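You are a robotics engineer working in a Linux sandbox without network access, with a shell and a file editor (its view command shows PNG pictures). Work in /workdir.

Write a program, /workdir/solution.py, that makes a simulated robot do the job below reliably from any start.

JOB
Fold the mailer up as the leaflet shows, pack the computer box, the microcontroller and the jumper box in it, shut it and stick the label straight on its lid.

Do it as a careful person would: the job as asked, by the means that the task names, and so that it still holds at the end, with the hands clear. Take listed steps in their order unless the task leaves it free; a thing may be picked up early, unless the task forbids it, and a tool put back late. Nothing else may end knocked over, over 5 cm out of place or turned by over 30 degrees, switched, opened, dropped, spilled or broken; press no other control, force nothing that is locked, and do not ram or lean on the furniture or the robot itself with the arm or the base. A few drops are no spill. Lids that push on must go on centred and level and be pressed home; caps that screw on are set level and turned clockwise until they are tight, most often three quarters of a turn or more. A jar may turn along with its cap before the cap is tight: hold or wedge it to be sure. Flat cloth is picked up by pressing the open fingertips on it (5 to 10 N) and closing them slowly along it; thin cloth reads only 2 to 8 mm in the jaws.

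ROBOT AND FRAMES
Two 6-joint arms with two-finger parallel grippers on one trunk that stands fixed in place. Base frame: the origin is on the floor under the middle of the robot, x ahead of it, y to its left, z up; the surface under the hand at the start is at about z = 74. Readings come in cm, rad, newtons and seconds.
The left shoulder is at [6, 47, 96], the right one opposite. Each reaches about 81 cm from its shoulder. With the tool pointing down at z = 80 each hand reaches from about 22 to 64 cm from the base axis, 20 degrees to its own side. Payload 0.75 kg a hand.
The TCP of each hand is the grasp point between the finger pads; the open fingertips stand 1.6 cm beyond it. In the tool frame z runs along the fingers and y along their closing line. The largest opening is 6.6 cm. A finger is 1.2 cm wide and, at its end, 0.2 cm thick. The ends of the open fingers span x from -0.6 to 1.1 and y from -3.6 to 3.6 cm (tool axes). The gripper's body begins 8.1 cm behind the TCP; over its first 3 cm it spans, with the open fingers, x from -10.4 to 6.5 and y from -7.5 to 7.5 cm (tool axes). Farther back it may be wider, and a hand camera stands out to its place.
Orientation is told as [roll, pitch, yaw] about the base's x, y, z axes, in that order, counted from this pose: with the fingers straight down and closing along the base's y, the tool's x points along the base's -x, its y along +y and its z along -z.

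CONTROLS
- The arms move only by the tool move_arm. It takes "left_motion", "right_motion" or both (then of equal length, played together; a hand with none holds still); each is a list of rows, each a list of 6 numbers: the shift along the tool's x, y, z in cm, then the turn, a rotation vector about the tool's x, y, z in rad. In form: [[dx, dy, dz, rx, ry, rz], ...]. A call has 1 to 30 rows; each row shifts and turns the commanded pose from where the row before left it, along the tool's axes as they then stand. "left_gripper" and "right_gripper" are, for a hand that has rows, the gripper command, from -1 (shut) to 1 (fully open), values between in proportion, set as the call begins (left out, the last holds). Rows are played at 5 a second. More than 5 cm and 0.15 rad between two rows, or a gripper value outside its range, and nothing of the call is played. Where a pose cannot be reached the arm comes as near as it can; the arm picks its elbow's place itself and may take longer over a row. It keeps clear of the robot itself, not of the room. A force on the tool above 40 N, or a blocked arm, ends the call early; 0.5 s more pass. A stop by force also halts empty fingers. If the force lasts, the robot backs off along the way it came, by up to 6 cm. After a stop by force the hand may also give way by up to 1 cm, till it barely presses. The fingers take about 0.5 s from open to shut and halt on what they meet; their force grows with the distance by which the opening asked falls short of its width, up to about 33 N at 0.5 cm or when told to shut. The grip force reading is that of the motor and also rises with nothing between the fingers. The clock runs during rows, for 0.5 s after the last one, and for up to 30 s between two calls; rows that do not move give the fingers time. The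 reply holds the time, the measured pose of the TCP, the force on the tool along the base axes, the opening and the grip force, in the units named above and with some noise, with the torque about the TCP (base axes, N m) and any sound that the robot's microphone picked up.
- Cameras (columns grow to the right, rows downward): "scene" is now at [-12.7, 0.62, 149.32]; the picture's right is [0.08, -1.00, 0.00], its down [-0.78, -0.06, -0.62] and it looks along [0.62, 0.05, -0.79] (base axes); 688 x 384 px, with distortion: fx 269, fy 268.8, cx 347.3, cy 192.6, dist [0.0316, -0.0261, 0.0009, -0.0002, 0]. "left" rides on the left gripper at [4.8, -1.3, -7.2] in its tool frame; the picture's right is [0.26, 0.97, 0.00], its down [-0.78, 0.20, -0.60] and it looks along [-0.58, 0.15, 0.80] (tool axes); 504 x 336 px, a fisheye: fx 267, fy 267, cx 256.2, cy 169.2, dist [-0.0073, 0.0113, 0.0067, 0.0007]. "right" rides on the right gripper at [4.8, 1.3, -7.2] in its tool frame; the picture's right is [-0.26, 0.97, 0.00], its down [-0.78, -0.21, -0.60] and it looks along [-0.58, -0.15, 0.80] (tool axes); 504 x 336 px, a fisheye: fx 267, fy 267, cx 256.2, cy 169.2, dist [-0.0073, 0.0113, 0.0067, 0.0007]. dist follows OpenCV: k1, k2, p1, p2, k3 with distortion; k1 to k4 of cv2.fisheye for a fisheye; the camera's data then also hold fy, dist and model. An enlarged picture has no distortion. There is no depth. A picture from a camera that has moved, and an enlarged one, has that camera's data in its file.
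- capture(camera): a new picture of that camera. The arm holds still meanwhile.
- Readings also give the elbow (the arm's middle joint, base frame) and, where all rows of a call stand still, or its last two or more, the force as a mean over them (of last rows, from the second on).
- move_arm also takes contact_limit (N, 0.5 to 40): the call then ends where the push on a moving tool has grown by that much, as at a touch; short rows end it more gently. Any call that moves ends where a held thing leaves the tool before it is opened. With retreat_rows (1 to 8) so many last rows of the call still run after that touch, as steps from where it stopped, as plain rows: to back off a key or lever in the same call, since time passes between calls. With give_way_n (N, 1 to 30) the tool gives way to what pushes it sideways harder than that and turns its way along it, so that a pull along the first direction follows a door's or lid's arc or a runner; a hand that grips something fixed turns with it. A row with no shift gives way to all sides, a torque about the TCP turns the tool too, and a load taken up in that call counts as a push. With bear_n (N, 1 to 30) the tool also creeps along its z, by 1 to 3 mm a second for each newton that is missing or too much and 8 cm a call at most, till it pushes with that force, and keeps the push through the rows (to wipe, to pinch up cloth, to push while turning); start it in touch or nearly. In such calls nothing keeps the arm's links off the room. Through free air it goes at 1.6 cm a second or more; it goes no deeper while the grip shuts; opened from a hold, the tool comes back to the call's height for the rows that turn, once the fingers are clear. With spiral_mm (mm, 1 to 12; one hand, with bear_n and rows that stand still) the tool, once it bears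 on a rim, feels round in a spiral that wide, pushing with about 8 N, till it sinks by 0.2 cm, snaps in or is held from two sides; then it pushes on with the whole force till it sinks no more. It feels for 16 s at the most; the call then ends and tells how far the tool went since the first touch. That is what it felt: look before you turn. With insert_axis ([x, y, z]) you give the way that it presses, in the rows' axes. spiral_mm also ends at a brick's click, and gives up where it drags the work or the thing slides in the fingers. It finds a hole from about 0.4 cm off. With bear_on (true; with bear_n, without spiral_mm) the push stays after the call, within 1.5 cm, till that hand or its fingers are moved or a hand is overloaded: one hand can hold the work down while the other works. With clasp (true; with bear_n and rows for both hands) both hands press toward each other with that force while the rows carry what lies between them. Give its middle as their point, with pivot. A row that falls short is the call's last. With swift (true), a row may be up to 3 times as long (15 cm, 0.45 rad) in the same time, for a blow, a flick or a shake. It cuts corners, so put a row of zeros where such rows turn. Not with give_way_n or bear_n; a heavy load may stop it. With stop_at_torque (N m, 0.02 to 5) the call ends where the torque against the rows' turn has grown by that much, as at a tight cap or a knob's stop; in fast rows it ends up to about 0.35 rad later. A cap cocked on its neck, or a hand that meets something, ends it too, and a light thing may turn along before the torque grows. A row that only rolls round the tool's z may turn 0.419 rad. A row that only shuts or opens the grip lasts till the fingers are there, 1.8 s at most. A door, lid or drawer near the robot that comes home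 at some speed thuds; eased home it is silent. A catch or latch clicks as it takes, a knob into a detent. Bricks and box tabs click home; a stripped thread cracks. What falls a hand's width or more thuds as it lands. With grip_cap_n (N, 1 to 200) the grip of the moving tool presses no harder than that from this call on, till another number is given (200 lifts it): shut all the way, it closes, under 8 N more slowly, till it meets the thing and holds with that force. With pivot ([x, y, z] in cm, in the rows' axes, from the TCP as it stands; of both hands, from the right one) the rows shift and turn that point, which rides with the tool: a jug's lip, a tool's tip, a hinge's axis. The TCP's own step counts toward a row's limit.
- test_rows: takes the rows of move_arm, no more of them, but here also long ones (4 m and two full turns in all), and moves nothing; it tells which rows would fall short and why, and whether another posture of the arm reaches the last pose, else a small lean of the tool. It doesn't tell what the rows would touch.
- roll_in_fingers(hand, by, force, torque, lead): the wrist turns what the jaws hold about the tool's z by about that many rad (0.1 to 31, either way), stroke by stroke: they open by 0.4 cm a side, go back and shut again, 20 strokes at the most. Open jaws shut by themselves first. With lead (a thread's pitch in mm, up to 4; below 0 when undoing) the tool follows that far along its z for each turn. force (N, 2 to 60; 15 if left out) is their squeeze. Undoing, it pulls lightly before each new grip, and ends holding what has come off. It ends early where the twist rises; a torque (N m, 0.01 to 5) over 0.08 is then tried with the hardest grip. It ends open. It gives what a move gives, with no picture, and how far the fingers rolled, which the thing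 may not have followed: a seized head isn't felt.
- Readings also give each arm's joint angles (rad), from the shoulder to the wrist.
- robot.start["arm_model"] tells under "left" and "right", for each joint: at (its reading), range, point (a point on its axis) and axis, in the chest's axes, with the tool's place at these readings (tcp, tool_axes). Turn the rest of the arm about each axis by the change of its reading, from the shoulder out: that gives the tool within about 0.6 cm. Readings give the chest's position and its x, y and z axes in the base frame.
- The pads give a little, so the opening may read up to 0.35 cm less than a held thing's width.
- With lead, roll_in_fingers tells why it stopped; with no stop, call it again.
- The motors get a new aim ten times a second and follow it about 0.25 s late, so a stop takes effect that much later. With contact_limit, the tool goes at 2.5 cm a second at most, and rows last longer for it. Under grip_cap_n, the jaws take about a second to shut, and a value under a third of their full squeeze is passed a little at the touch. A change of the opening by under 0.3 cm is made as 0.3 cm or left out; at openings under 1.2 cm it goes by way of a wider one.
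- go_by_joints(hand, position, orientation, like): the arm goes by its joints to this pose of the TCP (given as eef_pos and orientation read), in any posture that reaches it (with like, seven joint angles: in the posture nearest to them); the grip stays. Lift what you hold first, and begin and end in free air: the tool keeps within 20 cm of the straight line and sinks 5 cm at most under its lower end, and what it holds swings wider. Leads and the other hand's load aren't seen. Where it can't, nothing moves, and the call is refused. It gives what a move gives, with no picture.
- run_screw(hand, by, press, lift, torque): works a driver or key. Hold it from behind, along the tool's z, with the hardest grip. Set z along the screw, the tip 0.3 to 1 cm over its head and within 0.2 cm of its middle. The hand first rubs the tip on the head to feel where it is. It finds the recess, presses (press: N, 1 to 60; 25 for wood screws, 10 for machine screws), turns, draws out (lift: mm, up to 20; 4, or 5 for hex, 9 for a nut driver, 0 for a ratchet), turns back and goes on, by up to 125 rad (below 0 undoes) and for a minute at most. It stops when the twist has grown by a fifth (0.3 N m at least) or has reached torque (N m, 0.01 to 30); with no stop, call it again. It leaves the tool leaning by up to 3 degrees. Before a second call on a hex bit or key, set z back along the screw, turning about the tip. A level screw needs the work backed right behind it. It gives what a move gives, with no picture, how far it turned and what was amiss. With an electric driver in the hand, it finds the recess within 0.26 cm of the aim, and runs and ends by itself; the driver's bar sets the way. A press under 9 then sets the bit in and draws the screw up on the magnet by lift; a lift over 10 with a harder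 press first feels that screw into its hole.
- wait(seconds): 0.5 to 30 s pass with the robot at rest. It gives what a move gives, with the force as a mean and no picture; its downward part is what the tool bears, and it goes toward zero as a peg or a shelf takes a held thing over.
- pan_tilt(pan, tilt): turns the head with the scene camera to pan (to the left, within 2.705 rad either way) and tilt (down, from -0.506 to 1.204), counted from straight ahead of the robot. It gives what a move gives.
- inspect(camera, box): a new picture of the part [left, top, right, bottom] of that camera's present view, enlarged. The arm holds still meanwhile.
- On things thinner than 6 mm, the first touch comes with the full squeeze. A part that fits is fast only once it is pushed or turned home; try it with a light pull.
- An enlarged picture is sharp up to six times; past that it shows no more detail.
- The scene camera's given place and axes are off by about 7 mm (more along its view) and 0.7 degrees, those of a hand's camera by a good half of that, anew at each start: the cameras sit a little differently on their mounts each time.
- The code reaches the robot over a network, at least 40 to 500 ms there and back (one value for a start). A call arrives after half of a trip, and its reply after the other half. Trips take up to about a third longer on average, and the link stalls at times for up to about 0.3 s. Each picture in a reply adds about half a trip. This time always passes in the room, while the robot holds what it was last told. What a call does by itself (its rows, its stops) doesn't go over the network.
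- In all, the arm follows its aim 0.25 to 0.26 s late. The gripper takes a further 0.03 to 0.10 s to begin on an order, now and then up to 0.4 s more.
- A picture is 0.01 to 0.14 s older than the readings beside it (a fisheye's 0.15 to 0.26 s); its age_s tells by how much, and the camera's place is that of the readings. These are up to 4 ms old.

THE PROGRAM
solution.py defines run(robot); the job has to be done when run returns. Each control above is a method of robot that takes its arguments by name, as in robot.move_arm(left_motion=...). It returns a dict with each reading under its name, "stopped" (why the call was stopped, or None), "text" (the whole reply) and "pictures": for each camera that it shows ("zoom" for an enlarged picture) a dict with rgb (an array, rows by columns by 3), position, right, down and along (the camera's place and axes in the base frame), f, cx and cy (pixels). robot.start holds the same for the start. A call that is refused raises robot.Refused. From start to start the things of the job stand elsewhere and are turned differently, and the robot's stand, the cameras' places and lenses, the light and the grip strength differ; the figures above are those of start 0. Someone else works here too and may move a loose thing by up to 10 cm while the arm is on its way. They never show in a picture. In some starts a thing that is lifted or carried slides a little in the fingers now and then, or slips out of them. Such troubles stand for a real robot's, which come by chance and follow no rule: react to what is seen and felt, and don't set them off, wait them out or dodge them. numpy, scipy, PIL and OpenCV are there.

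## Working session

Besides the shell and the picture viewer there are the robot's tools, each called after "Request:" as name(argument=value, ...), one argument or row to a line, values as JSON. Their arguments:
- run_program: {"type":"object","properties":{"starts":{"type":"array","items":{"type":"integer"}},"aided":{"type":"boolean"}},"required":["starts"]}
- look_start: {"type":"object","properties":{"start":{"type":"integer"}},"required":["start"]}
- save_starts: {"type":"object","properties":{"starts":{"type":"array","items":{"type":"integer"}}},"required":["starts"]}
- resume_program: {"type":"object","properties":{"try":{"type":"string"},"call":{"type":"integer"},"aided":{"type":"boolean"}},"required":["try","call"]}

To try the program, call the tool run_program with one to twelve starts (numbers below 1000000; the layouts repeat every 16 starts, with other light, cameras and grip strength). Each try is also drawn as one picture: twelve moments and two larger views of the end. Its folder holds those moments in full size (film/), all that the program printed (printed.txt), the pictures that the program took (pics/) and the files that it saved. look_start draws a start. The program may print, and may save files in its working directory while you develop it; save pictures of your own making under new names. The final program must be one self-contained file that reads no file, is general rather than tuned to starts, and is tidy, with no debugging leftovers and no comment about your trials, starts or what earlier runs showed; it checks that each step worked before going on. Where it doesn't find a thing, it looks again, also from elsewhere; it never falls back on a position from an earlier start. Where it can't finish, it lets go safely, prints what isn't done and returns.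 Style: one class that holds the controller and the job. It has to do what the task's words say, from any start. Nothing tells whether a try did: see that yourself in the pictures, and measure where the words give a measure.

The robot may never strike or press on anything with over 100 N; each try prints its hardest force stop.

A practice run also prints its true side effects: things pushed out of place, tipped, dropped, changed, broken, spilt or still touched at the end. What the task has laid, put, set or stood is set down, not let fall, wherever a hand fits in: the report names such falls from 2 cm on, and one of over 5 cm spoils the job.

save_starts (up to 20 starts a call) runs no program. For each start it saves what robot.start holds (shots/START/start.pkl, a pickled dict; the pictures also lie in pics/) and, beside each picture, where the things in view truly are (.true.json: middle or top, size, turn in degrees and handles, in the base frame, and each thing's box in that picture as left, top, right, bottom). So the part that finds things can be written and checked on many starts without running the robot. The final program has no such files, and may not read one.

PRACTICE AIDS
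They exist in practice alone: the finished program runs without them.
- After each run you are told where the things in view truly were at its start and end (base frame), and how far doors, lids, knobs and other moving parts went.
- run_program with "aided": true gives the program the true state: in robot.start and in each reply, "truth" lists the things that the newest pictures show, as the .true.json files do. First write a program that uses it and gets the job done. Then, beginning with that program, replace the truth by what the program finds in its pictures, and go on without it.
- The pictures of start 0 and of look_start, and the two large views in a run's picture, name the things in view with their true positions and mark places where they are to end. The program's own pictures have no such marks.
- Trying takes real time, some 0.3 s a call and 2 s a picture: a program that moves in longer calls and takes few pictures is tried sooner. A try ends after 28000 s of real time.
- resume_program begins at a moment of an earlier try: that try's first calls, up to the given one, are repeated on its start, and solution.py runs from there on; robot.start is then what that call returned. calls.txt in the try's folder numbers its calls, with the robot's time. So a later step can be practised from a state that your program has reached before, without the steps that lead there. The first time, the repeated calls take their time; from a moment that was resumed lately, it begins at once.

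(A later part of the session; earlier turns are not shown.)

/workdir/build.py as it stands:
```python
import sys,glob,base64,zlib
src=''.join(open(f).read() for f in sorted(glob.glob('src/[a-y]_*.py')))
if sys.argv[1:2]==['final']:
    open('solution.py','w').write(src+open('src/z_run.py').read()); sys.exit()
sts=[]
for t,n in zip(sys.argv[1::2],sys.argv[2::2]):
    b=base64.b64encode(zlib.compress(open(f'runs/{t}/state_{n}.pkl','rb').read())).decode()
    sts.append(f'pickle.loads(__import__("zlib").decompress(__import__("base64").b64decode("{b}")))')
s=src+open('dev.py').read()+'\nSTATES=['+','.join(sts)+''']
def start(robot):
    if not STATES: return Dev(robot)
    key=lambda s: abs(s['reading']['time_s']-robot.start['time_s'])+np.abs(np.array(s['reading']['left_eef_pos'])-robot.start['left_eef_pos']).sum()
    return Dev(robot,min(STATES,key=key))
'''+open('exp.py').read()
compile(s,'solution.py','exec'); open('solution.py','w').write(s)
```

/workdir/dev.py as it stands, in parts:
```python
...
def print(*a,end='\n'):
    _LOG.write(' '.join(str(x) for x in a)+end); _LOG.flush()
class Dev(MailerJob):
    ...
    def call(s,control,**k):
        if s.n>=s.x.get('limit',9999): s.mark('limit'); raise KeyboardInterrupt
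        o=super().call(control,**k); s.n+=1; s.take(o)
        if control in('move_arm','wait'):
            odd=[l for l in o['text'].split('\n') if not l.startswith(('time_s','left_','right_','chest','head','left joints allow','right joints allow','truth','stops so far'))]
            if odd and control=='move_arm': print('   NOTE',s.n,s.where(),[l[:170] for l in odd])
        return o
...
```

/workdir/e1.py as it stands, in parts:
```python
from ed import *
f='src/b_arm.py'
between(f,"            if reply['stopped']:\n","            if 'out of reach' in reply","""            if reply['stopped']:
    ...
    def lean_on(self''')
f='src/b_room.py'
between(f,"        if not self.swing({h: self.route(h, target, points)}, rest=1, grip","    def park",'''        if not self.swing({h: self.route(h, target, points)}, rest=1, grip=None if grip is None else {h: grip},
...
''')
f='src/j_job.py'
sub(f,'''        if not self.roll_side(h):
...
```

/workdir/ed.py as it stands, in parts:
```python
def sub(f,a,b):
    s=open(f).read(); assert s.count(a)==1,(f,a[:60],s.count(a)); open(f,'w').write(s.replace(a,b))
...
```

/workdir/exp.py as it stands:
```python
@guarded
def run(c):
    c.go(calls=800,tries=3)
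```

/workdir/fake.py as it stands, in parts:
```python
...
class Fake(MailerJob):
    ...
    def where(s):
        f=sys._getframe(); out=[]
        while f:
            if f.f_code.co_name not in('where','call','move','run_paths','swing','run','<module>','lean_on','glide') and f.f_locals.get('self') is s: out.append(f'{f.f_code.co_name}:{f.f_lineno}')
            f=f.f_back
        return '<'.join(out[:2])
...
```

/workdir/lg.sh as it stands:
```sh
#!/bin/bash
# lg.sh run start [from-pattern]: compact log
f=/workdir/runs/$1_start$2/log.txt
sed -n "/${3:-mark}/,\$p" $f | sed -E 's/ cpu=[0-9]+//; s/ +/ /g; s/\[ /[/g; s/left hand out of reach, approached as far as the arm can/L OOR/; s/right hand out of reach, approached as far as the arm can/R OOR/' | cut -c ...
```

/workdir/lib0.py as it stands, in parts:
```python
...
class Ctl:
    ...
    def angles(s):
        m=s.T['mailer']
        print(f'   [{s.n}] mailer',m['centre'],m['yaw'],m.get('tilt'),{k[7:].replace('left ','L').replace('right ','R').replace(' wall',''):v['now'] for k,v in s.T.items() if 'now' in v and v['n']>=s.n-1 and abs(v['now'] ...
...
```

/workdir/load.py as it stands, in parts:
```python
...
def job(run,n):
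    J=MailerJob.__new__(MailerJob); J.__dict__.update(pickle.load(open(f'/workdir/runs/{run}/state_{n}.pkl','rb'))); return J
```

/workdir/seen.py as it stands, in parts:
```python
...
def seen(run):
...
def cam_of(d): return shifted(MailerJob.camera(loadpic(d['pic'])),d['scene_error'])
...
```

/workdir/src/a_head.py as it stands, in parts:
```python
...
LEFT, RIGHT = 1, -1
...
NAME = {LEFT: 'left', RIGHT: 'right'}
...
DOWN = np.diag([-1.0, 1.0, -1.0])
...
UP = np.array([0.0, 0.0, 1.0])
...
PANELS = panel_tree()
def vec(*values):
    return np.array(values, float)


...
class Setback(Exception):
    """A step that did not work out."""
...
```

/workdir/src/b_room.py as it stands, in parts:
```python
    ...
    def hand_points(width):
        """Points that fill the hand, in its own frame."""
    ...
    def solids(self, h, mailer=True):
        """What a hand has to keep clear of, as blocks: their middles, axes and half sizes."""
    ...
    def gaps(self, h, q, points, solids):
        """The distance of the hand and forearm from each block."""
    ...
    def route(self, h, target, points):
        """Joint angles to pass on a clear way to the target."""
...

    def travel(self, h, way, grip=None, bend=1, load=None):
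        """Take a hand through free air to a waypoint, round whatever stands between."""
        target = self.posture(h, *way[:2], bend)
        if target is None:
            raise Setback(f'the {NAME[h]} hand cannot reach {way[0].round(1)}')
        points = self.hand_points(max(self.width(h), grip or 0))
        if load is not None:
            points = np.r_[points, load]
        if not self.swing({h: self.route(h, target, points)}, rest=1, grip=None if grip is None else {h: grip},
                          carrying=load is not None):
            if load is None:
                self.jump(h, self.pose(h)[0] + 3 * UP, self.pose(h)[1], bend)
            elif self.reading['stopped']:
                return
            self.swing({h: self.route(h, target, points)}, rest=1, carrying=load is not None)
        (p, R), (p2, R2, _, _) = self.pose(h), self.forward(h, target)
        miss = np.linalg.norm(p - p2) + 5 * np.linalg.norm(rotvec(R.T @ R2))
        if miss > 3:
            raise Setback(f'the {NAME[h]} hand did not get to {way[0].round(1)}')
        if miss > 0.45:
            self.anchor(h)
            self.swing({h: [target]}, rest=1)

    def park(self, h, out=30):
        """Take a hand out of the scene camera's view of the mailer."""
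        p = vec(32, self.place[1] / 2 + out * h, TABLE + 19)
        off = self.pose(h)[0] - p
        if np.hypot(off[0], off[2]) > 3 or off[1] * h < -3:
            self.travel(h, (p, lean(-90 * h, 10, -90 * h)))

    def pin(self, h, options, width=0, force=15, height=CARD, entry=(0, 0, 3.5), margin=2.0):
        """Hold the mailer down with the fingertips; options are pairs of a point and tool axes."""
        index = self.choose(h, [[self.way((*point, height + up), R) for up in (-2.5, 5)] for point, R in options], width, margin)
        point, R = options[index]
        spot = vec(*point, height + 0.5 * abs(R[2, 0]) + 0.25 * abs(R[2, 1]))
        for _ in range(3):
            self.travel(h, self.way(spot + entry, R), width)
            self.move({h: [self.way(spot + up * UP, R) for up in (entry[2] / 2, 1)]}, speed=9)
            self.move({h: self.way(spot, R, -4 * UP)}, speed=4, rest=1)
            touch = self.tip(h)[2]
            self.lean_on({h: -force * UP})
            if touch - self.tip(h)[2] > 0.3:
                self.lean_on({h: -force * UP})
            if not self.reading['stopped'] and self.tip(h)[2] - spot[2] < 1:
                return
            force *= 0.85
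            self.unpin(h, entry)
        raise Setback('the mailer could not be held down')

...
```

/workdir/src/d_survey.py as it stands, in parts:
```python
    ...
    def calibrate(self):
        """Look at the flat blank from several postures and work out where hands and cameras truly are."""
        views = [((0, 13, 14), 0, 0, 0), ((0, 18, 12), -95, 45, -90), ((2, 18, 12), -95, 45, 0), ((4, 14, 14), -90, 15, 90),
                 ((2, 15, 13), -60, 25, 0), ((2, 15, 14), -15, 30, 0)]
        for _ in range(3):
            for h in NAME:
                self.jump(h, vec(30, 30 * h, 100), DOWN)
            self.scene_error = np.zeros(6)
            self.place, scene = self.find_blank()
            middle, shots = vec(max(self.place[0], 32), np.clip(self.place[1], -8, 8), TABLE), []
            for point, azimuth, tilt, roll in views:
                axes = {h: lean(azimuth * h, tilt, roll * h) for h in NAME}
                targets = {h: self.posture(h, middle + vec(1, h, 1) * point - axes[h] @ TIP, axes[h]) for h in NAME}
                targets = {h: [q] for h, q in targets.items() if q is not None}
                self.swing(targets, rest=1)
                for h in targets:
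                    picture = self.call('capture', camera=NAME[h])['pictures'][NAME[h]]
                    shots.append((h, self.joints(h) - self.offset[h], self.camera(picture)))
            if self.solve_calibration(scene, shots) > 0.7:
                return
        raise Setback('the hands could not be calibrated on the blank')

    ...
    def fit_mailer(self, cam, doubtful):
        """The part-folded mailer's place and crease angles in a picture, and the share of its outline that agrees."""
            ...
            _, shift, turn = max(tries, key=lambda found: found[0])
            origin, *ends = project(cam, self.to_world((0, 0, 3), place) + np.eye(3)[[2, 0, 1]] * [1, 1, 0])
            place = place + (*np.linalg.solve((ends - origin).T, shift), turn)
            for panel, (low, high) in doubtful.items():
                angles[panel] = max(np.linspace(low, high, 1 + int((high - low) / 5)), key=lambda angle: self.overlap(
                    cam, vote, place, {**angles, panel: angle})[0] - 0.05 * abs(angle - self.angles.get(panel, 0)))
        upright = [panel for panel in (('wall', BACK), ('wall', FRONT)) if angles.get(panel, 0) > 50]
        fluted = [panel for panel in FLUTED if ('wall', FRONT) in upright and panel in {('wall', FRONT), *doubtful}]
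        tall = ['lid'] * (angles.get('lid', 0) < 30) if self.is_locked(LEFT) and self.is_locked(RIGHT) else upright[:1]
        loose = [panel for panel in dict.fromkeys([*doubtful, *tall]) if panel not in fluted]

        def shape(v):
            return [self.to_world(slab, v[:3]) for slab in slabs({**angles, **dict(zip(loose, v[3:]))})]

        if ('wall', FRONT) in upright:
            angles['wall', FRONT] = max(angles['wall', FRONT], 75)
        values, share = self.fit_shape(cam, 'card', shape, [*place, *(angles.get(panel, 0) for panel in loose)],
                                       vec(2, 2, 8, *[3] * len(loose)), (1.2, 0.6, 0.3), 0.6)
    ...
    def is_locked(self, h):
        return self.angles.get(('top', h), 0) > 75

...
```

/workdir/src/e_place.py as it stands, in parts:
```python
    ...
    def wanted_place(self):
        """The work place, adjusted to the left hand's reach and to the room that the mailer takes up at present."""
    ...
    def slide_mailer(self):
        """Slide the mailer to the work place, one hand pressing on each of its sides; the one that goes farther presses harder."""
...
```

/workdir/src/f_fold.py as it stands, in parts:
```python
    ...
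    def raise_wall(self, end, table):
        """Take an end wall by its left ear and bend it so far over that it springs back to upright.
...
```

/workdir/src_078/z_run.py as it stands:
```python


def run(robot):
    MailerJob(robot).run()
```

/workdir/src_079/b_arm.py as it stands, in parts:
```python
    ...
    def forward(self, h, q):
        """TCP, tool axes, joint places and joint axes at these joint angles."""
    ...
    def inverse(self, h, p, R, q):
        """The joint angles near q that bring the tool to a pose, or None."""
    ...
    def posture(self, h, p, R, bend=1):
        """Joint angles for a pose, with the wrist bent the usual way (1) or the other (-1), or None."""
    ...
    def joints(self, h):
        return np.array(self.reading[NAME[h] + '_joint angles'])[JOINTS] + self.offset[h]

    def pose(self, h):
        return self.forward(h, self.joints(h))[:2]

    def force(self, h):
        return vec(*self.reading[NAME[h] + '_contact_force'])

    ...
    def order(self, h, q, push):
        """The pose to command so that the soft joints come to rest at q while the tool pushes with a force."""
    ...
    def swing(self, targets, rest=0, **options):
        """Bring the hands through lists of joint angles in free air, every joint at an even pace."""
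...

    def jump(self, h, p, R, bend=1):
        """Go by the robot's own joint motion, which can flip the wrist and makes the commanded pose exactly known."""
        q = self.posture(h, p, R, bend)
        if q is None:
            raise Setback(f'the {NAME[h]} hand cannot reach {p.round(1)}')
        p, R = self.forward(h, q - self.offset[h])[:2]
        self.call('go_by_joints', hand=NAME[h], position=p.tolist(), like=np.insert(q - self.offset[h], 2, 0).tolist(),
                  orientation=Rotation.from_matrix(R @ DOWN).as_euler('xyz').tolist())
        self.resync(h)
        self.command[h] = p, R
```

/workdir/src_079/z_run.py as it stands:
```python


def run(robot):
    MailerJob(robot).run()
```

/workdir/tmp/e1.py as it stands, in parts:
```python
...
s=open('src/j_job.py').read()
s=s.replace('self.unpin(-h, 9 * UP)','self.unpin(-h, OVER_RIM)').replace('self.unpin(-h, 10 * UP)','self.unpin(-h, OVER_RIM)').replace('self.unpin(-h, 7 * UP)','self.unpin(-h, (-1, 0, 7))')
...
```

```bash
cd /workdir && python3 - <<'E'
from ed import sub
sub('src/d_survey.py',"""        tall = ['lid'] * (angles.get('lid', 0) < 30) if self.is_locked(LEFT) and self.is_locked(RIGHT) else upright[:1]
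""","""        tall = upright[:1]
        if self.is_locked(LEFT) and self.is_locked(RIGHT):
            tall = ['lid'] if angles.get('lid', 0) < 30 else []
""")
E
grep -c "can't take that pose" runs/07[6-9]_start*/log.txt runs/080*/log.txt | grep -v ":0"; ls runs/080_start26; sed -n 112,120p runs/080_start26/calls.txt | cut -c1-300; cat seen.py load.py fake.py t24.py
```

```text
runs/078_start1/log.txt:1
runs/078_start14/log.txt:2
runs/080_start20/log.txt:2
runs/080_start26/log.txt:2
runs/080_start31/log.txt:2
calls.txt
film
film.png
log.txt
pics
printed.txt
seen.pkl
solution.py
state_0.pkl
state_155.pkl
state_188.pkl
state_225.pkl
state_245.pkl
state_293.pkl
state_322.pkl
state_34.pkl
state_342.pkl
state_387.pkl
state_51.pkl
112 178.1 s move_arm
113 179.4 s move_arm
114 181.0 s move_arm
115 184.2 s move_arm
116 184.5 s inspect
117 186.2 s move_arm
118 188.2 s move_arm
119 190.9 s move_arm
120 192.1 s move_arm
from load import *
import os
def seen(run):
    out=[]
    with open(f'/workdir/runs/{run}/seen.pkl','rb') as f:
        while True:
            try: out.append(pickle.load(f))
            except EOFError: break
    calls=[l.split() for l in open(f'/workdir/runs/{run}/calls.txt')]
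    pics=sorted(glob.glob(f'/workdir/runs/{run}/pics/*.png')); pics=[p for p in pics if '/000_' not in p]
    shots=[int(c[0]) for c in calls if c[3] in('capture','inspect')]
    m=dict(zip(shots[-len(pics):],pics))
    for d in out: d['pic']=m.get(d['n']); d['run']=run
    return out
def cam_of(d): return shifted(MailerJob.camera(loadpic(d['pic'])),d['scene_error'])
def montage(ims,cols,f='/workdir/tmp/b.png'):
    h=max(i.shape[0] for i in ims); w=max(i.shape[1] for i in ims); ims=[cv2.copyMakeBorder(i,0,h-i.shape[0],0,w-i.shape[1],0) for i in ims]
    ims+= [ims[0]*0]*(-len(ims)%cols); cv2.imwrite(f,np.vstack([np.hstack(ims[k:k+cols]) for k in range(0,len(ims),cols)]))
def pic(run,n,crop=(130,560)):
    d=[d for d in seen(run) if d['n']==n][0]; im=cv2.imread(d['pic'])[:,crop[0]:crop[1]].copy(); cv2.putText(im,f'{run} {n}',(3,14),0,0.5,(0,255,0),1); return im
if __name__=='__main__':
    a=sys.argv[1:]; ims=[]
    for x in a:
        if 'start' in x: run=x
        else: ims.append(pic(run,int(x)))
    montage(ims,3)
import glob,re,ast,pickle,time,sys,types,json
exec(''.join(open(f).read() for f in sorted(glob.glob('/workdir/src/[a-y]_*.py'))))
np.set_printoptions(precision=2,suppress=True,linewidth=200)
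def loadpic(f):
    c=json.load(open(f.replace('.png','.json'))); c['rgb']=cv2.imread(f)[:,:,::-1].copy(); return c
def job(run,n):
    J=MailerJob.__new__(MailerJob); J.__dict__.update(pickle.load(open(f'/workdir/runs/{run}/state_{n}.pkl','rb'))); return J
# offline dry run: ideal arms, reports tight spots
from load import *
class Fake(MailerJob):
    lim=0.8; card=False; quiet=False
    def __init__(s,run='062_start3',n=294):
        s.__dict__.update(pickle.load(open(f'/workdir/runs/{run}/state_{n}.pkl','rb'))); s.w={1:0,-1:0}; s.strip=(-99,99,75); s.label_grip=vec(*LABEL_GRIP); s.n=0; s.rows=0; s.notes=[]; s.held=0.3
        s.reading['stopped']=None
    def joints(s,h): return s.goal[h][0]
    def width(s,h): return s.w[h]
    def force(s,h): return -s.goal[h][1]
    def anchor(s,h): pass
    def call(s,control,**k): s.n+=1; return {}
    def where(s):
        f=sys._getframe(); out=[]
        while f:
            if f.f_code.co_name not in('where','call','move','run_paths','swing','run','<module>','lean_on','glide') and f.f_locals.get('self') is s: out.append(f'{f.f_code.co_name}:{f.f_lineno}')
            f=f.f_back
        return '<'.join(out[:2])
    def run_paths(s,paths,grip=None,carrying=False,**o):
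        w=s.where()
        for h,g in (grip or {}).items(): s.w[h]=g or (s.held if 'grip_cap_n' in o else 0)
        if 'roll_side' in w and o.get('grip_cap_n')==200: s.clicks+=2
        for h,path in paths.items():
            s.n+=1+len(path)//31; s.rows+=len(path); card=s.card or w.startswith('travel')
            sol=s.solids(h); N=['deck','table']+list(s.things)+['mat','cells','case','frames']+list(map(str,PANELS))+['hand']*12; P=s.hand_points(s.w[h]); G=[]
            Q=np.array([s.goal[h][0]]+[q for q,_ in path]); jump=np.abs(np.diff(Q,axis=0)).max()
            for q,push in path[::2]+path[-1:]:
                g=s.gaps(h,q,P,sol); p,R,_,_=s.forward(h,q); p2,R2=s.order(h,q,push); qq=s.inverse(h,p2,R2,q)
                if qq is None: s.notes.append(f'{w} h{h} command out of reach')
                else: g[0]=s.gaps(h,qq,P,[c[:1] for c in sol])[0]-1.2
                g[1]+=1.6
                if not w.startswith('travel'): g[6+len(s.things):6+len(s.things)+len(PANELS)]=s.gaps(h,q,P[P[:,2]<-5],sol)[6+len(s.things):6+len(s.things)+len(PANELS)] if s.card else 9
                G.append(g)
            g=np.min(G,0); bad=[(N[i],round(float(g[i]),1)) for i in np.argsort(g)[:3] if g[i]<s.lim and not(N[i] in ITEMS and g[i]>-1.0 and ('carry' in w or 'pin' in w))]
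            if bad or jump>0.35: s.notes.append(f'{w} h{h} {bad}'+(f' jump {jump:.2f}' if jump>0.35 else ''))
            s.goal[h]=path[-1]
        return True
    def jump(s,h,p,R,bend=1): s.goal[h]=s.posture(h,p,R,bend),np.zeros(3)
    def report(s,tag=''):
        print(f'-- {tag} calls {s.n} rows {s.rows}',*dict.fromkeys(s.notes),sep='\n   '); s.notes=[]
# dry run of the whole job with ideal arms and perfect sight
from fake import *
from t8 import setup
from multiprocessing import Pool
class Dry(Fake):
    robot=types.SimpleNamespace(Refused=ZeroDivisionError)
    def calibrate(s): pass
    def find(s,name): s.things[name]=s.true[name]; return s.true[name]
    def find_strip(s): pass
    def locate(s,d=None):
        for p in d or {}: s.angles.setdefault(p,0)
    def settle(s,d=None,slack=1):
        s.place=s.place+s.rng.uniform(-1,1,3)*vec(.6,.6,2)*(s.n>0)
        super().settle(d,slack)
    def hand_view(s,h): return None
    def fit_thing(s,cam,name,pose): return pose
    def is_packed(s,n): return n in s.inside
    def see_held_label(s): return True
    def label_is_on(s): return True
    def see_lid(s): s.travel(LEFT, s.way((0, 20, 11), lean(-90, 28, 0)), 6.6)
    def fit_shape(s,cam,kind,shape,start,*a): return start,0.5
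    def choose(s,h,options,*a,**k):
        i=super().choose(h,options,*a,**k)
        if 'hold_wall' in s.where()+'<'+sys._getframe(2).f_code.co_name: s.notes.append(f'reach: hold_wall option {i}')
        return i
    def carry(s,name,target,side=0,height=8):
        s.held=SIZES[name][1]-0.1; super().carry(name,target,side,height); s.held=0.3; s.true[name]=target
        if height==8: s.inside.add(name)
    def persist(s,step,*a):
        try: step(*a)
        except Setback as e: s.notes.append(f'SETBACK {step.__name__} {a} {e}')
def one(i):
    c=Dry(); c.rng=np.random.default_rng(i); c.packed=set(); c.offset={h:c.rng.normal(0,1,6)*[.01,.01,.01,.04,.03,.05] for h in NAME}; T=setup(c,i%16); c.true=dict(c.things); c.angles={}; c.inside=set(); c.table={}; c.lim=1.0
    m=T['mailer']; c.place=vec(*m['centre'][:2],(m['yaw']+270)%360-180); L=c.things['label']; c.strip=(L[1]-8,L[1]+51,L[0]+22)
    t=time.time(); c.run(); return f'{i}: calls {c.n} rows {c.rows} {time.time()-t:.0f}s\n   '+'\n   '.join(dict.fromkeys(n for n in c.notes if 'SETBACK' in n or 'reach' in n or 'jump' in n or re.search(r"'(feeder|label)', (-|0\.[0-7])",n) and 'label:' not in n and 'peel' not in n or min([float(v) for v in re.findall(r", (-?\d+\.\d)\)",n)])<-0.75))
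if __name__=='__main__':
    with Pool(2) as p: print(*p.map(one,map(int,sys.argv[1:])),sep='\n')
```

```bash
cd /workdir && cat > t45.py <<'E'
from fake import *
class F(Fake):
    def run_paths(s,paths,grip=None,**o):
        if 'travel' in s.where() and 'raise_wall' in s.where() and 1 in paths:
            q0=s.goal[1][0]; print('offset',s.offset[1]); print('range',s.chain[1]['range'].T)
            for i,(q,_) in enumerate(paths[1]):
                p,R=s.order(1,q,np.zeros(3)); qq=s.inverse(1,p,R,q-s.offset[1]); P=s.forward(1,q)
                print(i+1,(q-s.offset[1]),qq,P[0],np.linalg.norm(P[2][4]-P[2][1]).round(1))
            raise KeyboardInterrupt
        return super().run_paths(paths,grip,**o)
for run,n,pl in(('080_start26',51,(33.9,8.5,-6.7)),('080_start31',52,(33.3,3.2,-6.2))):
    c=F(run,n); c.place=vec(*pl); c.things={}
    for h in NAME: c.park(h)
    try: c.raise_wall(1,0)
    except KeyboardInterrupt: pass
E
OMP_NUM_THREADS=1 python3 t45.py; grep -B1 -A3 "can't take that pose" runs/078_start1/log.txt runs/078_start14/log.txt | cut -c1-220
```

```text
offset [-0.01 -0.    0.01  0.03 -0.01 -0.04]
range [[-3.05 -1.82  0.03 -3.05 -1.83 -3.05]
 [ 3.05  1.22  3.11  3.05  2.2   3.05]]
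1 [ 0.15 -0.16  2.24  0.06  0.99  0.2 ] [ 0.16 -0.17  2.22  0.07  0.99  0.21] [34.35 41.57 92.27] 31.6
2 [ 0.16 -0.13  2.22 -0.05  0.9   0.32] [ 0.16 -0.13  2.2  -0.04  0.9   0.32] [36.77 42.75 91.79] 32.0
3 [ 0.17 -0.09  2.2  -0.15  0.81  0.44] [ 0.17 -0.09  2.18 -0.15  0.81  0.44] [39.24 43.64 91.52] 32.5
4 [ 0.18 -0.05  2.18 -0.26  0.72  0.56] [ 0.18 -0.05  2.16 -0.26  0.72  0.56] [41.71 44.18 91.41] 33.0
5 [ 0.19 -0.01  2.16 -0.37  0.63  0.68] [ 0.19 -0.01  2.15 -0.36  0.62  0.68] [44.13 44.35 91.41] 33.4
6 [ 0.19  0.03  2.14 -0.47  0.54  0.8 ] [ 0.2   0.02  2.13 -0.47  0.53  0.8 ] [46.47 44.1  91.47] 33.9
7 [ 0.2   0.07  2.13 -0.58  0.45  0.92] [ 0.21  0.06  2.11 -0.58  0.44  0.92] [48.65 43.46 91.54] 34.3
8 [ 0.21  0.11  2.11 -0.69  0.36  1.04] [ 0.21  0.1   2.09 -0.69  0.35  1.04] [50.62 42.42 91.56] 34.8
9 [ 0.22  0.14  2.09 -0.8   0.27  1.16] [ 0.22  0.14  2.07 -0.79  0.26  1.16] [52.32 41.03 91.49] 35.2
10 [ 0.23  0.18  2.07 -0.9   0.18  1.28] [ 0.23  0.18  2.05 -0.9   0.17  1.28] [53.71 39.32 91.27] 35.7
11 [ 0.24  0.22  2.05 -1.01  0.09  1.4 ] [ 0.24  0.22  2.04 -1.01  0.08  1.4 ] [54.74 37.36 90.9 ] 36.1
12 [ 0.24  0.26  2.04 -1.12 -0.    1.52] [ 0.25  0.26  2.02 -1.12 -0.01  1.52] [55.37 35.23 90.33] 36.6
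13 [ 0.25  0.3   2.02 -1.23 -0.09  1.64] [ 0.26  0.29  2.   -1.22 -0.1   1.64] [55.57 33.   89.57] 37.0
14 [ 0.26  0.34  2.   -1.33 -0.18  1.76] [ 0.26  0.33  1.98 -1.33 -0.19  1.76] [55.33 30.76 88.61] 37.4
15 [ 0.27  0.38  1.98 -1.44 -0.27  1.88] [ 0.27  0.37  1.96 -1.44 -0.28  1.88] [54.65 28.61 87.46] 37.9
16 [ 0.28  0.42  1.96 -1.55 -0.36  2.  ] [ 0.28  0.41  1.95 -1.55 -0.37  2.  ] [53.56 26.62 86.16] 38.3
17 [ 0.29  0.45  1.94 -1.66 -0.45  2.12] [ 0.29  0.45  1.93 -1.65 -0.46  2.12] [52.07 24.88 84.73] 38.7
18 [ 0.29  0.49  1.93 -1.76 -0.55  2.24] [ 0.3   0.49  1.91 -1.76 -0.55  2.24] [50.23 23.46 83.21] 39.1
19 [ 0.3   0.53  1.91 -1.87 -0.64  2.36] [ 0.31  0.53  1.89 -1.87 -0.64  2.36] [48.1  22.42 81.66] 39.6
20 [ 0.31  0.57  1.89 -1.98 -0.73  2.48] [ 0.32  0.56  1.88 -1.98 -0.73  2.48] [45.74 21.8  80.11] 40.0
21 [ 0.31  0.57  1.89 -1.98 -0.73  2.48] [ 0.32  0.56  1.88 -1.98 -0.73  2.48] [45.74 21.8  80.11] 40.0
offset [-0.02  0.01 -0.01  0.02  0.03  0.01]
range [[-3.05 -1.82  0.03 -3.05 -1.83 -3.05]
 [ 3.05  1.22  3.11  3.05  2.2   3.05]]
1 [ 0.29 -0.15  2.22  0.06  0.93  0.29] [ 0.29 -0.16  2.22  0.06  0.93  0.28] [34.73 37.55 92.25] 32.3
2 [ 0.3  -0.1   2.2  -0.06  0.83  0.42] [ 0.29 -0.12  2.2  -0.05  0.83  0.41] [37.5  38.4  91.78] 32.8
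3 [ 0.31 -0.06  2.18 -0.17  0.74  0.55] [ 0.3  -0.08  2.18 -0.17  0.74  0.54] [40.26 38.9  91.53] 33.4
4 [ 0.32 -0.02  2.16 -0.29  0.64  0.68] [ 0.31 -0.04  2.16 -0.29  0.64  0.67] [42.96 38.99 91.45] 33.9
5 [ 0.33  0.02  2.13 -0.41  0.55  0.81] [ 0.32  0.    2.13 -0.4   0.55  0.8 ] [45.52 38.64 91.47] 34.4
6 [ 0.34  0.07  2.11 -0.52  0.45  0.94] [ 0.33  0.04  2.11 -0.52  0.45  0.93] [47.88 37.85 91.52] 35.0
7 [ 0.34  0.11  2.09 -0.64  0.36  1.07] [ 0.34  0.09  2.09 -0.64  0.36  1.06] [49.97 36.64 91.54] 35.5
8 [ 0.35  0.15  2.07 -0.76  0.26  1.2 ] [ 0.35  0.13  2.07 -0.76  0.26  1.19] [51.73 35.04 91.46] 36.0
9 [ 0.36  0.2   2.05 -0.88  0.17  1.33] [ 0.36  0.17  2.05 -0.87  0.17  1.33] [53.11 33.12 91.24] 36.5
10 [ 0.37  0.24  2.03 -0.99  0.07  1.46] [ 0.37  0.21  2.03 -0.99  0.07  1.46] [54.04 30.94 90.82] 37.1
11 [ 0.38  0.28  2.01 -1.11 -0.02  1.59] [ 0.37  0.25  2.   -1.11 -0.02  1.59] [54.5  28.61 90.19] 37.6
12 [ 0.39  0.32  1.98 -1.23 -0.12  1.72] [ 0.38  0.3   1.98 -1.22 -0.12  1.72] [54.47 26.23 89.31] 38.1
13 [ 0.4   0.37  1.96 -1.34 -0.21  1.85] [ 0.39  0.34  1.96 -1.34 -0.21  1.85] [53.94 23.91 88.2 ] 38.6
14 [ 0.41  0.41  1.94 -1.46 -0.31  1.98] [ 0.4   0.38  1.94 -1.46 -0.31  1.98] [52.93 21.75 86.87] 39.1
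15 [ 0.42  0.45  1.92 -1.58 -0.4   2.11] [ 0.41  0.42  1.92 -1.57 -0.4   2.11] [51.48 19.85 85.35] 39.6
16 [ 0.42  0.5   1.9  -1.69 -0.5   2.24] [ 0.42  0.46  1.9  -1.69 -0.5   2.24] [49.63 18.32 83.68] 40.1
17 [ 0.43  0.54  1.88 -1.81 -0.59  2.37] [ 0.43  0.51  1.88 -1.81 -0.59  2.37] [47.45 17.22 81.92] 40.5
18 [ 0.44  0.58  1.86 -1.93 -0.69  2.5 ] [ 0.44  0.55  1.85 -1.92 -0.69  2.5 ] [45.03 16.6  80.11] 41.0
19 [ 0.44  0.58  1.86 -1.93 -0.69  2.5 ] [ 0.44  0.55  1.85 -1.92 -0.69  2.5 ] [45.03 16.6  80.11] 41.0
runs/078_start1/log.txt-  [118-134] raise_wall 1 0.1 -> 1.00
runs/078_start1/log.txt:   NOTE 135 travel:513<park:530 ["left hand out of reach, approached as far as the arm can: row 11 (row 11: the arm can't take that pose from this posture; short by 0.7 cm and 0.035 rad)"]
runs/078_start1/log.txt-  [139] locate [ 32.7  -2.9 -12.2] err [ 0.1 -0.3 -0.2] share 0.76 earBR:0/-8
runs/078_start1/log.txt-== mark 139 stand_wall (-1,) cpu=14 t=241.8
runs/078_start1/log.txt-  [140] locate [ 32.7  -2.9 -12.2] err [ 0.1 -0.3 -0.2] share 0.77 earBR:0/-8
--
runs/078_start14/log.txt-  [414-417] seat_side -1 
runs/078_start14/log.txt:   NOTE 418 travel:513<park:530 ["right hand out of reach, approached as far as the arm can: row 16 (row 16: the arm can't take that pose from this posture; short by 0.9 cm and 0.07 rad)"]
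runs/078_start14/log.txt-== mark 422 pack ('computer box',) cpu=34 t=866.9
runs/078_start14/log.txt-  [424] locate [33.9 13.  -1.4] err [ 0.   0.1 -0.4] share 0.68 winL:0/12
runs/078_start14/log.txt-  [424-431] tow_mailer 
--
runs/078_start14/log.txt-  [619-633] lay_label 
runs/078_start14/log.txt:   NOTE 636 travel:513<park:530 ["right hand out of reach, approached as far as the arm can: row 4 (row 4: the arm can't take that pose from this posture; short by 1.5 cm and 0.07 rad)"]
runs/078_start14/log.txt-  [639] locate [33.5 12.  -5.2] err [-0.1  0.1 -1.2] share 0.76 
runs/078_start14/log.txt-  [640] label scene [33.6  9.9 84.1] err [-0.   0.  -0.9]
runs/078_start14/log.txt-The job is done.
```

```bash
cd /workdir && for s in 16 24 27; do echo "--- $s"; ./lg.sh 080 $s mark 230 | grep -B4 -A4 -E "force|setback|stopped" | head -50; done; ./lg.sh 080 22 | grep -B4 -A3 BAD
```

```text
--- 16
== mark 34 move_aside ('jumper box',) t=31.7
 [36] jumper box scene [59.2 17.3 61.9] err [0.2 0.5 -0.1]
 [38] jumper box hand None err None
 BAD thing [58.1, 10.3, 74.8] -116.0 0
setback: the jumper box is no longer where it was
 at carry:1335 < _f:1840 < move_aside:1580 < persist:1546
 setback M [29.5, -3.5] -7.0 {}
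 [48] jumper box scene [58.3 10.7 63.9] err [0.2 0.5 -0.1]
 [50] jumper box hand [58.2 10.7 63.8] err [0.1 0.5 -0.2]
 [48-59] carry jumper box [59.3 21.7 74. -96. ] 
 [63] jumper box scene [59. 21.2 83.4] err [0.2 0.5 0.4]
--
 [65-77] carry computer box [51.1 17.4 74. -68. ] 
 [80] computer box scene [51. 16.9 -68.1] err [0.1 0.5 -0.1]
== mark 80 stand_wall (1,) t=93.6
 [81] locate [29.9 -3.2 -6.9] err [0.4 0.3 0.1] share 0.69 
 NOTE 86 slide_mailer:1034<settle:1073 ['stopped in row 6 (right hand): the force on the tool passed its limit at 40 N (the readings are from after the stop); the commanded pose is now the measured one']
 [81-90] slide_mailer 
 [94] locate [31.4 -2.6 -6.8] err [0.3 0.3 0.2] share 0.72 
 NOTE 100 slide_mailer:1041<settle:1073 ['stopped in row 3 (right hand): the force on the tool passed its limit at 40 N (the readings are from after the stop); the commanded pose is now the measured one']
 [94-103] slide_mailer 
 [107] locate [32.5 -1.9 -6.5] err [0.3 0.3 0.5] share 0.74 
 [107-121] lift_ear 1 -> -0.00
 [125] locate [32.6 -1.9 -6.7] err [0.4 0.3 0.3] share 0.69 
--- 24
== mark 209 stand_side (1,) t=398.0
 [210] locate [33.2 -2. -6.9] err [-0.2 0.2 0.1] share 0.78 innL:0/1
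 [215-225] raise_side 1 M [33.5, -2.4] -8.0 {}
 [232] locate [33.3 -2.3 -7. ] err [-0.2 0.1 -0. ] share 0.76 innL:-2/0
setback: a side panel did not come up
 at stand_side:1624 < persist:1546
 setback M [33.5, -2.4] -7.0 {}
 [238] locate [33.3 -2.3 -7. ] err [-0.2 0.1 -0. ] share 0.75 innL:-3/0
 [242-253] raise_side 1 M [33.6, -2.4] -8.0 {'Linner': 6, 'Lwall top': 16}
 [260] locate [33.4 -2.3 -7.3] err [-0.2 0.1 0.7] share 0.77 topL:8/16 innL:15/6
== mark 260 lock_side (1,) t=491.3
--
 [373] locate [33.7 0.5 -2.8] err [-0.3 0.2 1.2] share 0.88 winL:0/10 innR:11/3
== mark 373 lock_side (-1,) t=734.0
 [374] locate [33.7 0.5 -2.8] err [-0.3 0.2 1.2] share 0.87 winL:0/10 innR:11/3
 NOTE 414 set_grip:367<roll_side:1269 ['heard: click, click']
 NOTE 416 roll_side:1272<lock_side:1636 ['stopped in row 7 (right hand): the force on the tool passed its limit at 40 N (the readings are from after the stop); the commanded pose is now the measured one']
 [378-419] roll_side -1 M [34.2, 0.5] -3.0 {'Router': 90, 'Rwall top': 80, 'Rinner': 99, 'front': 89}
 [420-423] seat_side -1 
 [430] locate [33.9 0.7 -2.6] err [-0.3 0.2 0.4] share 0.88 winL:0/10
== mark 430 pack ('computer box',) t=832.4
--- 27
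 [319-329] raise_side -1 M [33.6, 9.1] -2.0 {'Rinner': 21}
 [335] locate [34. 9. -2.4] err [0.3 -0.1 -0.4] share 0.86 innR:17/21
== mark 335 lock_side (-1,) t=656.3
 [336] locate [34. 9. -2.4] err [0.3 -0.1 -0.4] share 0.85 
 NOTE 372 roll_side:1272<lock_side:1636 ['heard: click, click', 'stopped in row 7 (right hand): the force on the tool passed its limit at 40 N (the readings are from after the stop); the commanded pose is now the measured one']
 [340-375] roll_side -1 M [33.8, 9.3] -2.0 {'Rwall top': 80, 'Rinner': 99, 'front': 89}
 [376-379] seat_side -1 
 [387] locate [34.1 9.1 -1.9] err [0.3 -0.2 0.1] share 0.86 
== mark 387 pack ('computer box',) t=747.9
== mark 151 stand_wall (-1,) t=307.1
 [152] locate [32.5 4.3 -14.6] err [1. 0. 0.4] share 0.68 earFL:23/21
 [152-160] slide_mailer 
 [163] locate [34.6 3.3 -6.5] err [1. 0.1 0.5] share 0.80 earFL:0/21
 BAD angle earFL
 [163-179] raise_wall -1 0.1 -> 1.00
 [182] locate [35.3 3.5 -0. ] err [1. 0.1 -0. ] share 0.83 earFL:2/3
== mark 182 turn_ears_in (1,) t=395.9
```

```bash
cd /workdir && cat > t46.py <<'E'
from fake import *
class F(Fake):
    def run_paths(s,paths,grip=None,**o):
        w=s.where()
        if -1 in paths and w.startswith('slide'):
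            q,push=paths[-1][-1]; P=s.forward(-1,q); sol=s.solids(-1); N=['deck','table']+list(s.things)+['mat','cells','case','frames']+list(map(str,PANELS))+['hand']*12
            g=s.gaps(-1,q,s.hand_points(0),sol)
            J=np.r_[np.cross(P[3],P[0]-P[2]).T/100,P[3].T]
            print(w,q,P[0],push,[(N[i],round(g[i],1)) for i in np.argsort(g)[:5]],'sv',np.linalg.svd(J)[1][-2:],'fric',np.abs(np.linalg.inv(J.T)[:3])@vec(.44,1,1,.43,.3,.27))
        return super().run_paths(paths,grip,**o)
for run,n,pl in(('080_start16',80,(29.9,-3.2,-6.9)),('080_start16',80,(31.4,-2.6,-6.8))):
    c=F(run,n); c.strip=job(run,n).strip; c.place=vec(*pl); print(c.things,c.strip,c.wanted_place())
    for h in NAME: c.park(h)
    c.slide_mailer()
E
OMP_NUM_THREADS=1 python3 t46.py; tail -20 runs/080_start16/printed.txt | cut -c1-300
```

```text
{'microcontroller': array([ 28.43, -30.28,  74.  , -16.81]), 'label': array([ 41.69, -25.9 ,  81.5 , -89.  ]), 'feeder': array([ 47.69, -25.79,  74.  ,   1.  ]), 'jumper box': array([58.98, 21.15, 74.  , 83.44]), 'computer box': array([ 51.03,  16.85,  74.  , -68.1 ])} (np.float64(-35.5), np.float64(24.0), np.float64(64.0)) [33.1 -1.3 -6. ]
slide_mailer:1034 [0.65 0.39 2.23 0.48 0.39 0.33] [ 31.79 -22.96  76.05] [ 0.  0. -9.] [("('inner', -1)", np.float64(0.1)), ('table', np.float64(0.4)), ("('top', -1)", np.float64(2.9)), ('label', np.float64(3.6)), ('feeder', np.float64(3.6))] sv [0.21 0.11] fric [6.62 6.74 6.62]
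slide_mailer:1036 [0.63 0.46 2.08 0.41 0.47 0.39] [ 35.3  -21.03  76.05] [ 0.  0. -9.] [('table', np.float64(0.4)), ("('top', -1)", np.float64(1.2)), ("('inner', -1)", np.float64(1.3)), ('label', np.float64(1.4)), ("('outer', -1)", np.float64(1.7))] sv [0.21 0.14] fric [6.72 6.38 5.24]
slide_mailer:1044 [0.63 0.36 2.07 0.33 0.58 0.47] [ 35.3  -21.03  80.05] [0. 0. 0.] [('label', np.float64(2.7)), ("('inner', -1)", np.float64(4.3)), ("('top', -1)", np.float64(4.4)), ('table', np.float64(4.4)), ("('outer', -1)", np.float64(4.6))] sv [0.21 0.16] fric [6.8  6.2  4.95]
{'microcontroller': array([ 28.43, -30.28,  74.  , -16.81]), 'label': array([ 41.69, -25.9 ,  81.5 , -89.  ]), 'feeder': array([ 47.69, -25.79,  74.  ,   1.  ]), 'jumper box': array([58.98, 21.15, 74.  , 83.44]), 'computer box': array([ 51.03,  16.85,  74.  , -68.1 ])} (np.float64(-35.5), np.float64(24.0), np.float64(64.0)) [33.1 -1.3 -6. ]
slide_mailer:1034 [0.66 0.4  2.2  0.46 0.4  0.36] [ 32.19 -22.22  76.05] [ 0.  0. -9.] [("('inner', -1)", np.float64(0.1)), ('table', np.float64(0.4)), ("('top', -1)", np.float64(2.9)), ('label', np.float64(3.6)), ('feeder', np.float64(3.6))] sv [0.21 0.11] fric [6.59 6.74 6.31]
slide_mailer:1036 [0.66 0.45 2.11 0.42 0.45 0.4 ] [ 34.16 -20.91  76.05] [ 0.  0. -9.] [("('inner', -1)", np.float64(0.1)), ('table', np.float64(0.4)), ("('top', -1)", np.float64(1.4)), ("('outer', -1)", np.float64(2.1)), ('label', np.float64(2.6))] sv [0.21 0.13] fric [6.64 6.55 5.48]
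slide_mailer:1044 [0.66 0.34 2.1  0.34 0.56 0.49] [ 34.16 -20.9   80.05] [0. 0. 0.] [('label', np.float64(3.7)), ("('inner', -1)", np.float64(4.1)), ('table', np.float64(4.4)), ("('top', -1)", np.float64(4.5)), ("('outer', -1)", np.float64(4.7))] sv [0.21 0.16] fric [6.72 6.33 5.11]
```

```bash
cd /workdir && cp -r src src_080 && python3 - <<'E'
from ed import sub
sub('src/b_arm.py','''    def jump(self, h, p, R, bend=1):
        """Go by the robot's own joint motion, which can flip the wrist and makes the commanded pose exactly known."""
        q = self.posture(h, p, R, bend)
        if q is None:
            raise Setback(f'the {NAME[h]} hand cannot reach {p.round(1)}')
        p, R = self.forward(h, q - self.offset[h])[:2]
''','''    def jump(self, h, q=None):
        """Go to joint angles, or to a safe place, by the robot's own joint motion; the commanded pose is then exactly known."""
        q = self.posture(h, vec(30, 30 * h, 100), DOWN) if q is None else q
        p, R = self.forward(h, q - self.offset[h])[:2]
''')
sub('src/b_room.py','''        if not self.swing({h: self.route(h, target, points)}, rest=1, grip=None if grip is None else {h: grip},
                          carrying=load is not None):
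            if load is None:
                self.jump(h, self.pose(h)[0] + 3 * UP, self.pose(h)[1], bend)
            elif self.reading['stopped']:
                return
            self.swing({h: self.route(h, target, points)}, rest=1, carrying=load is not None)
''','''        for _ in range(3):
            if self.swing({h: self.route(h, target, points)}, rest=1, grip=None if grip is None else {h: grip},
                          carrying=load is not None):
                break
            if self.reading['stopped'] and load is not None:
                return
            self.get_free(h, self.route(h, target, points)[0])
''')
sub('src/b_room.py','''    def travel(self, h, way,''','''    def get_free(self, h, next_stop):
        """Help a hand on whose rows ended early: past the wrist's straight position, or up from what it met."""
        q = self.joints(h)
        if not self.reading['stopped'] and abs(q[4]) < 0.3:
            self.jump(h, q + (next_stop - q) * 0.35 / max(0.35, abs(next_stop[4] - q[4])))
        else:
            higher = self.inverse(h, self.pose(h)[0] + 3 * UP, self.pose(h)[1], q)
            self.jump(h, q if higher is None else higher)

    def travel(self, h, way,''')
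sub('src/d_survey.py','self.jump(h, vec(30, 30 * h, 100), DOWN)','self.jump(h)')
sub('src/j_job.py','self.jump(h, vec(30, 30 * h, 100), DOWN)','self.jump(h)')
sub('fake.py','def jump(s,h,p,R,bend=1): s.goal[h]=s.posture(h,p,R,bend),np.zeros(3)','def jump(s,h,q=None): s.goal[h]=s.posture(h,vec(30,30*h,100),DOWN) if q is None else q,np.zeros(3)')
sub('dev.py',"print('   NOTE',s.n,s.where(),[l[:170] for l in odd])","print('   NOTE',s.n,s.where(),[l[:110] for l in odd],*([(s.force(h),s.joints(h),s.pose(h)[0]) for h in NAME if NAME[h]+'_motion' in k] if o['stopped'] or 'out of reach' in o['text'] else []))")
E
grep -n "jump(" src/*.py
cat > t47.py <<'E'
from seen import *
for run,ns in(('079_start15',(549,560)),('079_start2',None)):
    D=[d for d in seen(run) if d['kind']=='mailer']
    D=[d for d in D if d['n'] in ns] if ns else D[-14::2]
    st=sorted(int(re.findall(r'_(\d+)\.pkl',f)[0]) for f in glob.glob(f'runs/{run}/state_*.pkl'))
    for d in D:
        J=job(run,max(n for n in st if n<=d['n'])); J.place=d['place']; J.angles=dict(d['angles'])
        p,a,sh=J.fit_mailer(cam_of(d),d['doubtful']); print(run,d['n'],p,p-d['tp'],round(sh,2),a.get('lid'),d['ta'].get('lid'))
E
OMP_NUM_THREADS=1 python3 t47.py
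```

```text
src/b_arm.py:225:    def jump(self, h, q=None):
src/b_room.py:97:            self.jump(h, q + (next_stop - q) * 0.35 / max(0.35, abs(next_stop[4] - q[4])))
src/b_room.py:100:            self.jump(h, q if higher is None else higher)
src/d_survey.py:26:                self.jump(h)
src/j_job.py:28:                self.jump(h)
079_start15 549 [35.11  4.29 -6.26] [ 0.11  0.29 -0.26] 0.57 90 None
079_start15 560 [ 30.41   4.87 -10.06] [-4.59  0.87 -4.06] 0.2 -1.4947013992308182 None
079_start2 439 [33.23  6.43 -6.09] [-0.07  0.43  0.91] 0.75 2.224422367254545 None
079_start2 456 [33.25  6.44 -6.01] [-0.05  0.44  0.99] 0.77 2.2315097797397785 None
079_start2 473 [33.25  6.45 -6.13] [-0.05  0.45  0.87] 0.74 2.146815405773538 None
079_start2 483 [33.19  9.15 -6.67] [-0.11  0.45  0.33] 0.83 2.1972540696299787 None
079_start2 499 [33.24  9.17 -6.83] [-0.06  0.37  0.17] 0.83 0.7479269978029683 None
079_start2 532 [ 33.05   9.96 -28.35] [-0.05  0.36  0.65] 0.62 7.625358281477903 None
079_start2 555 [ 33.51   9.02 -33.39] [-0.09  0.42  0.61] 0.72 17.91558533432587 None
```

```bash
cd /workdir && python3 build.py
```

```text
(no output)
```

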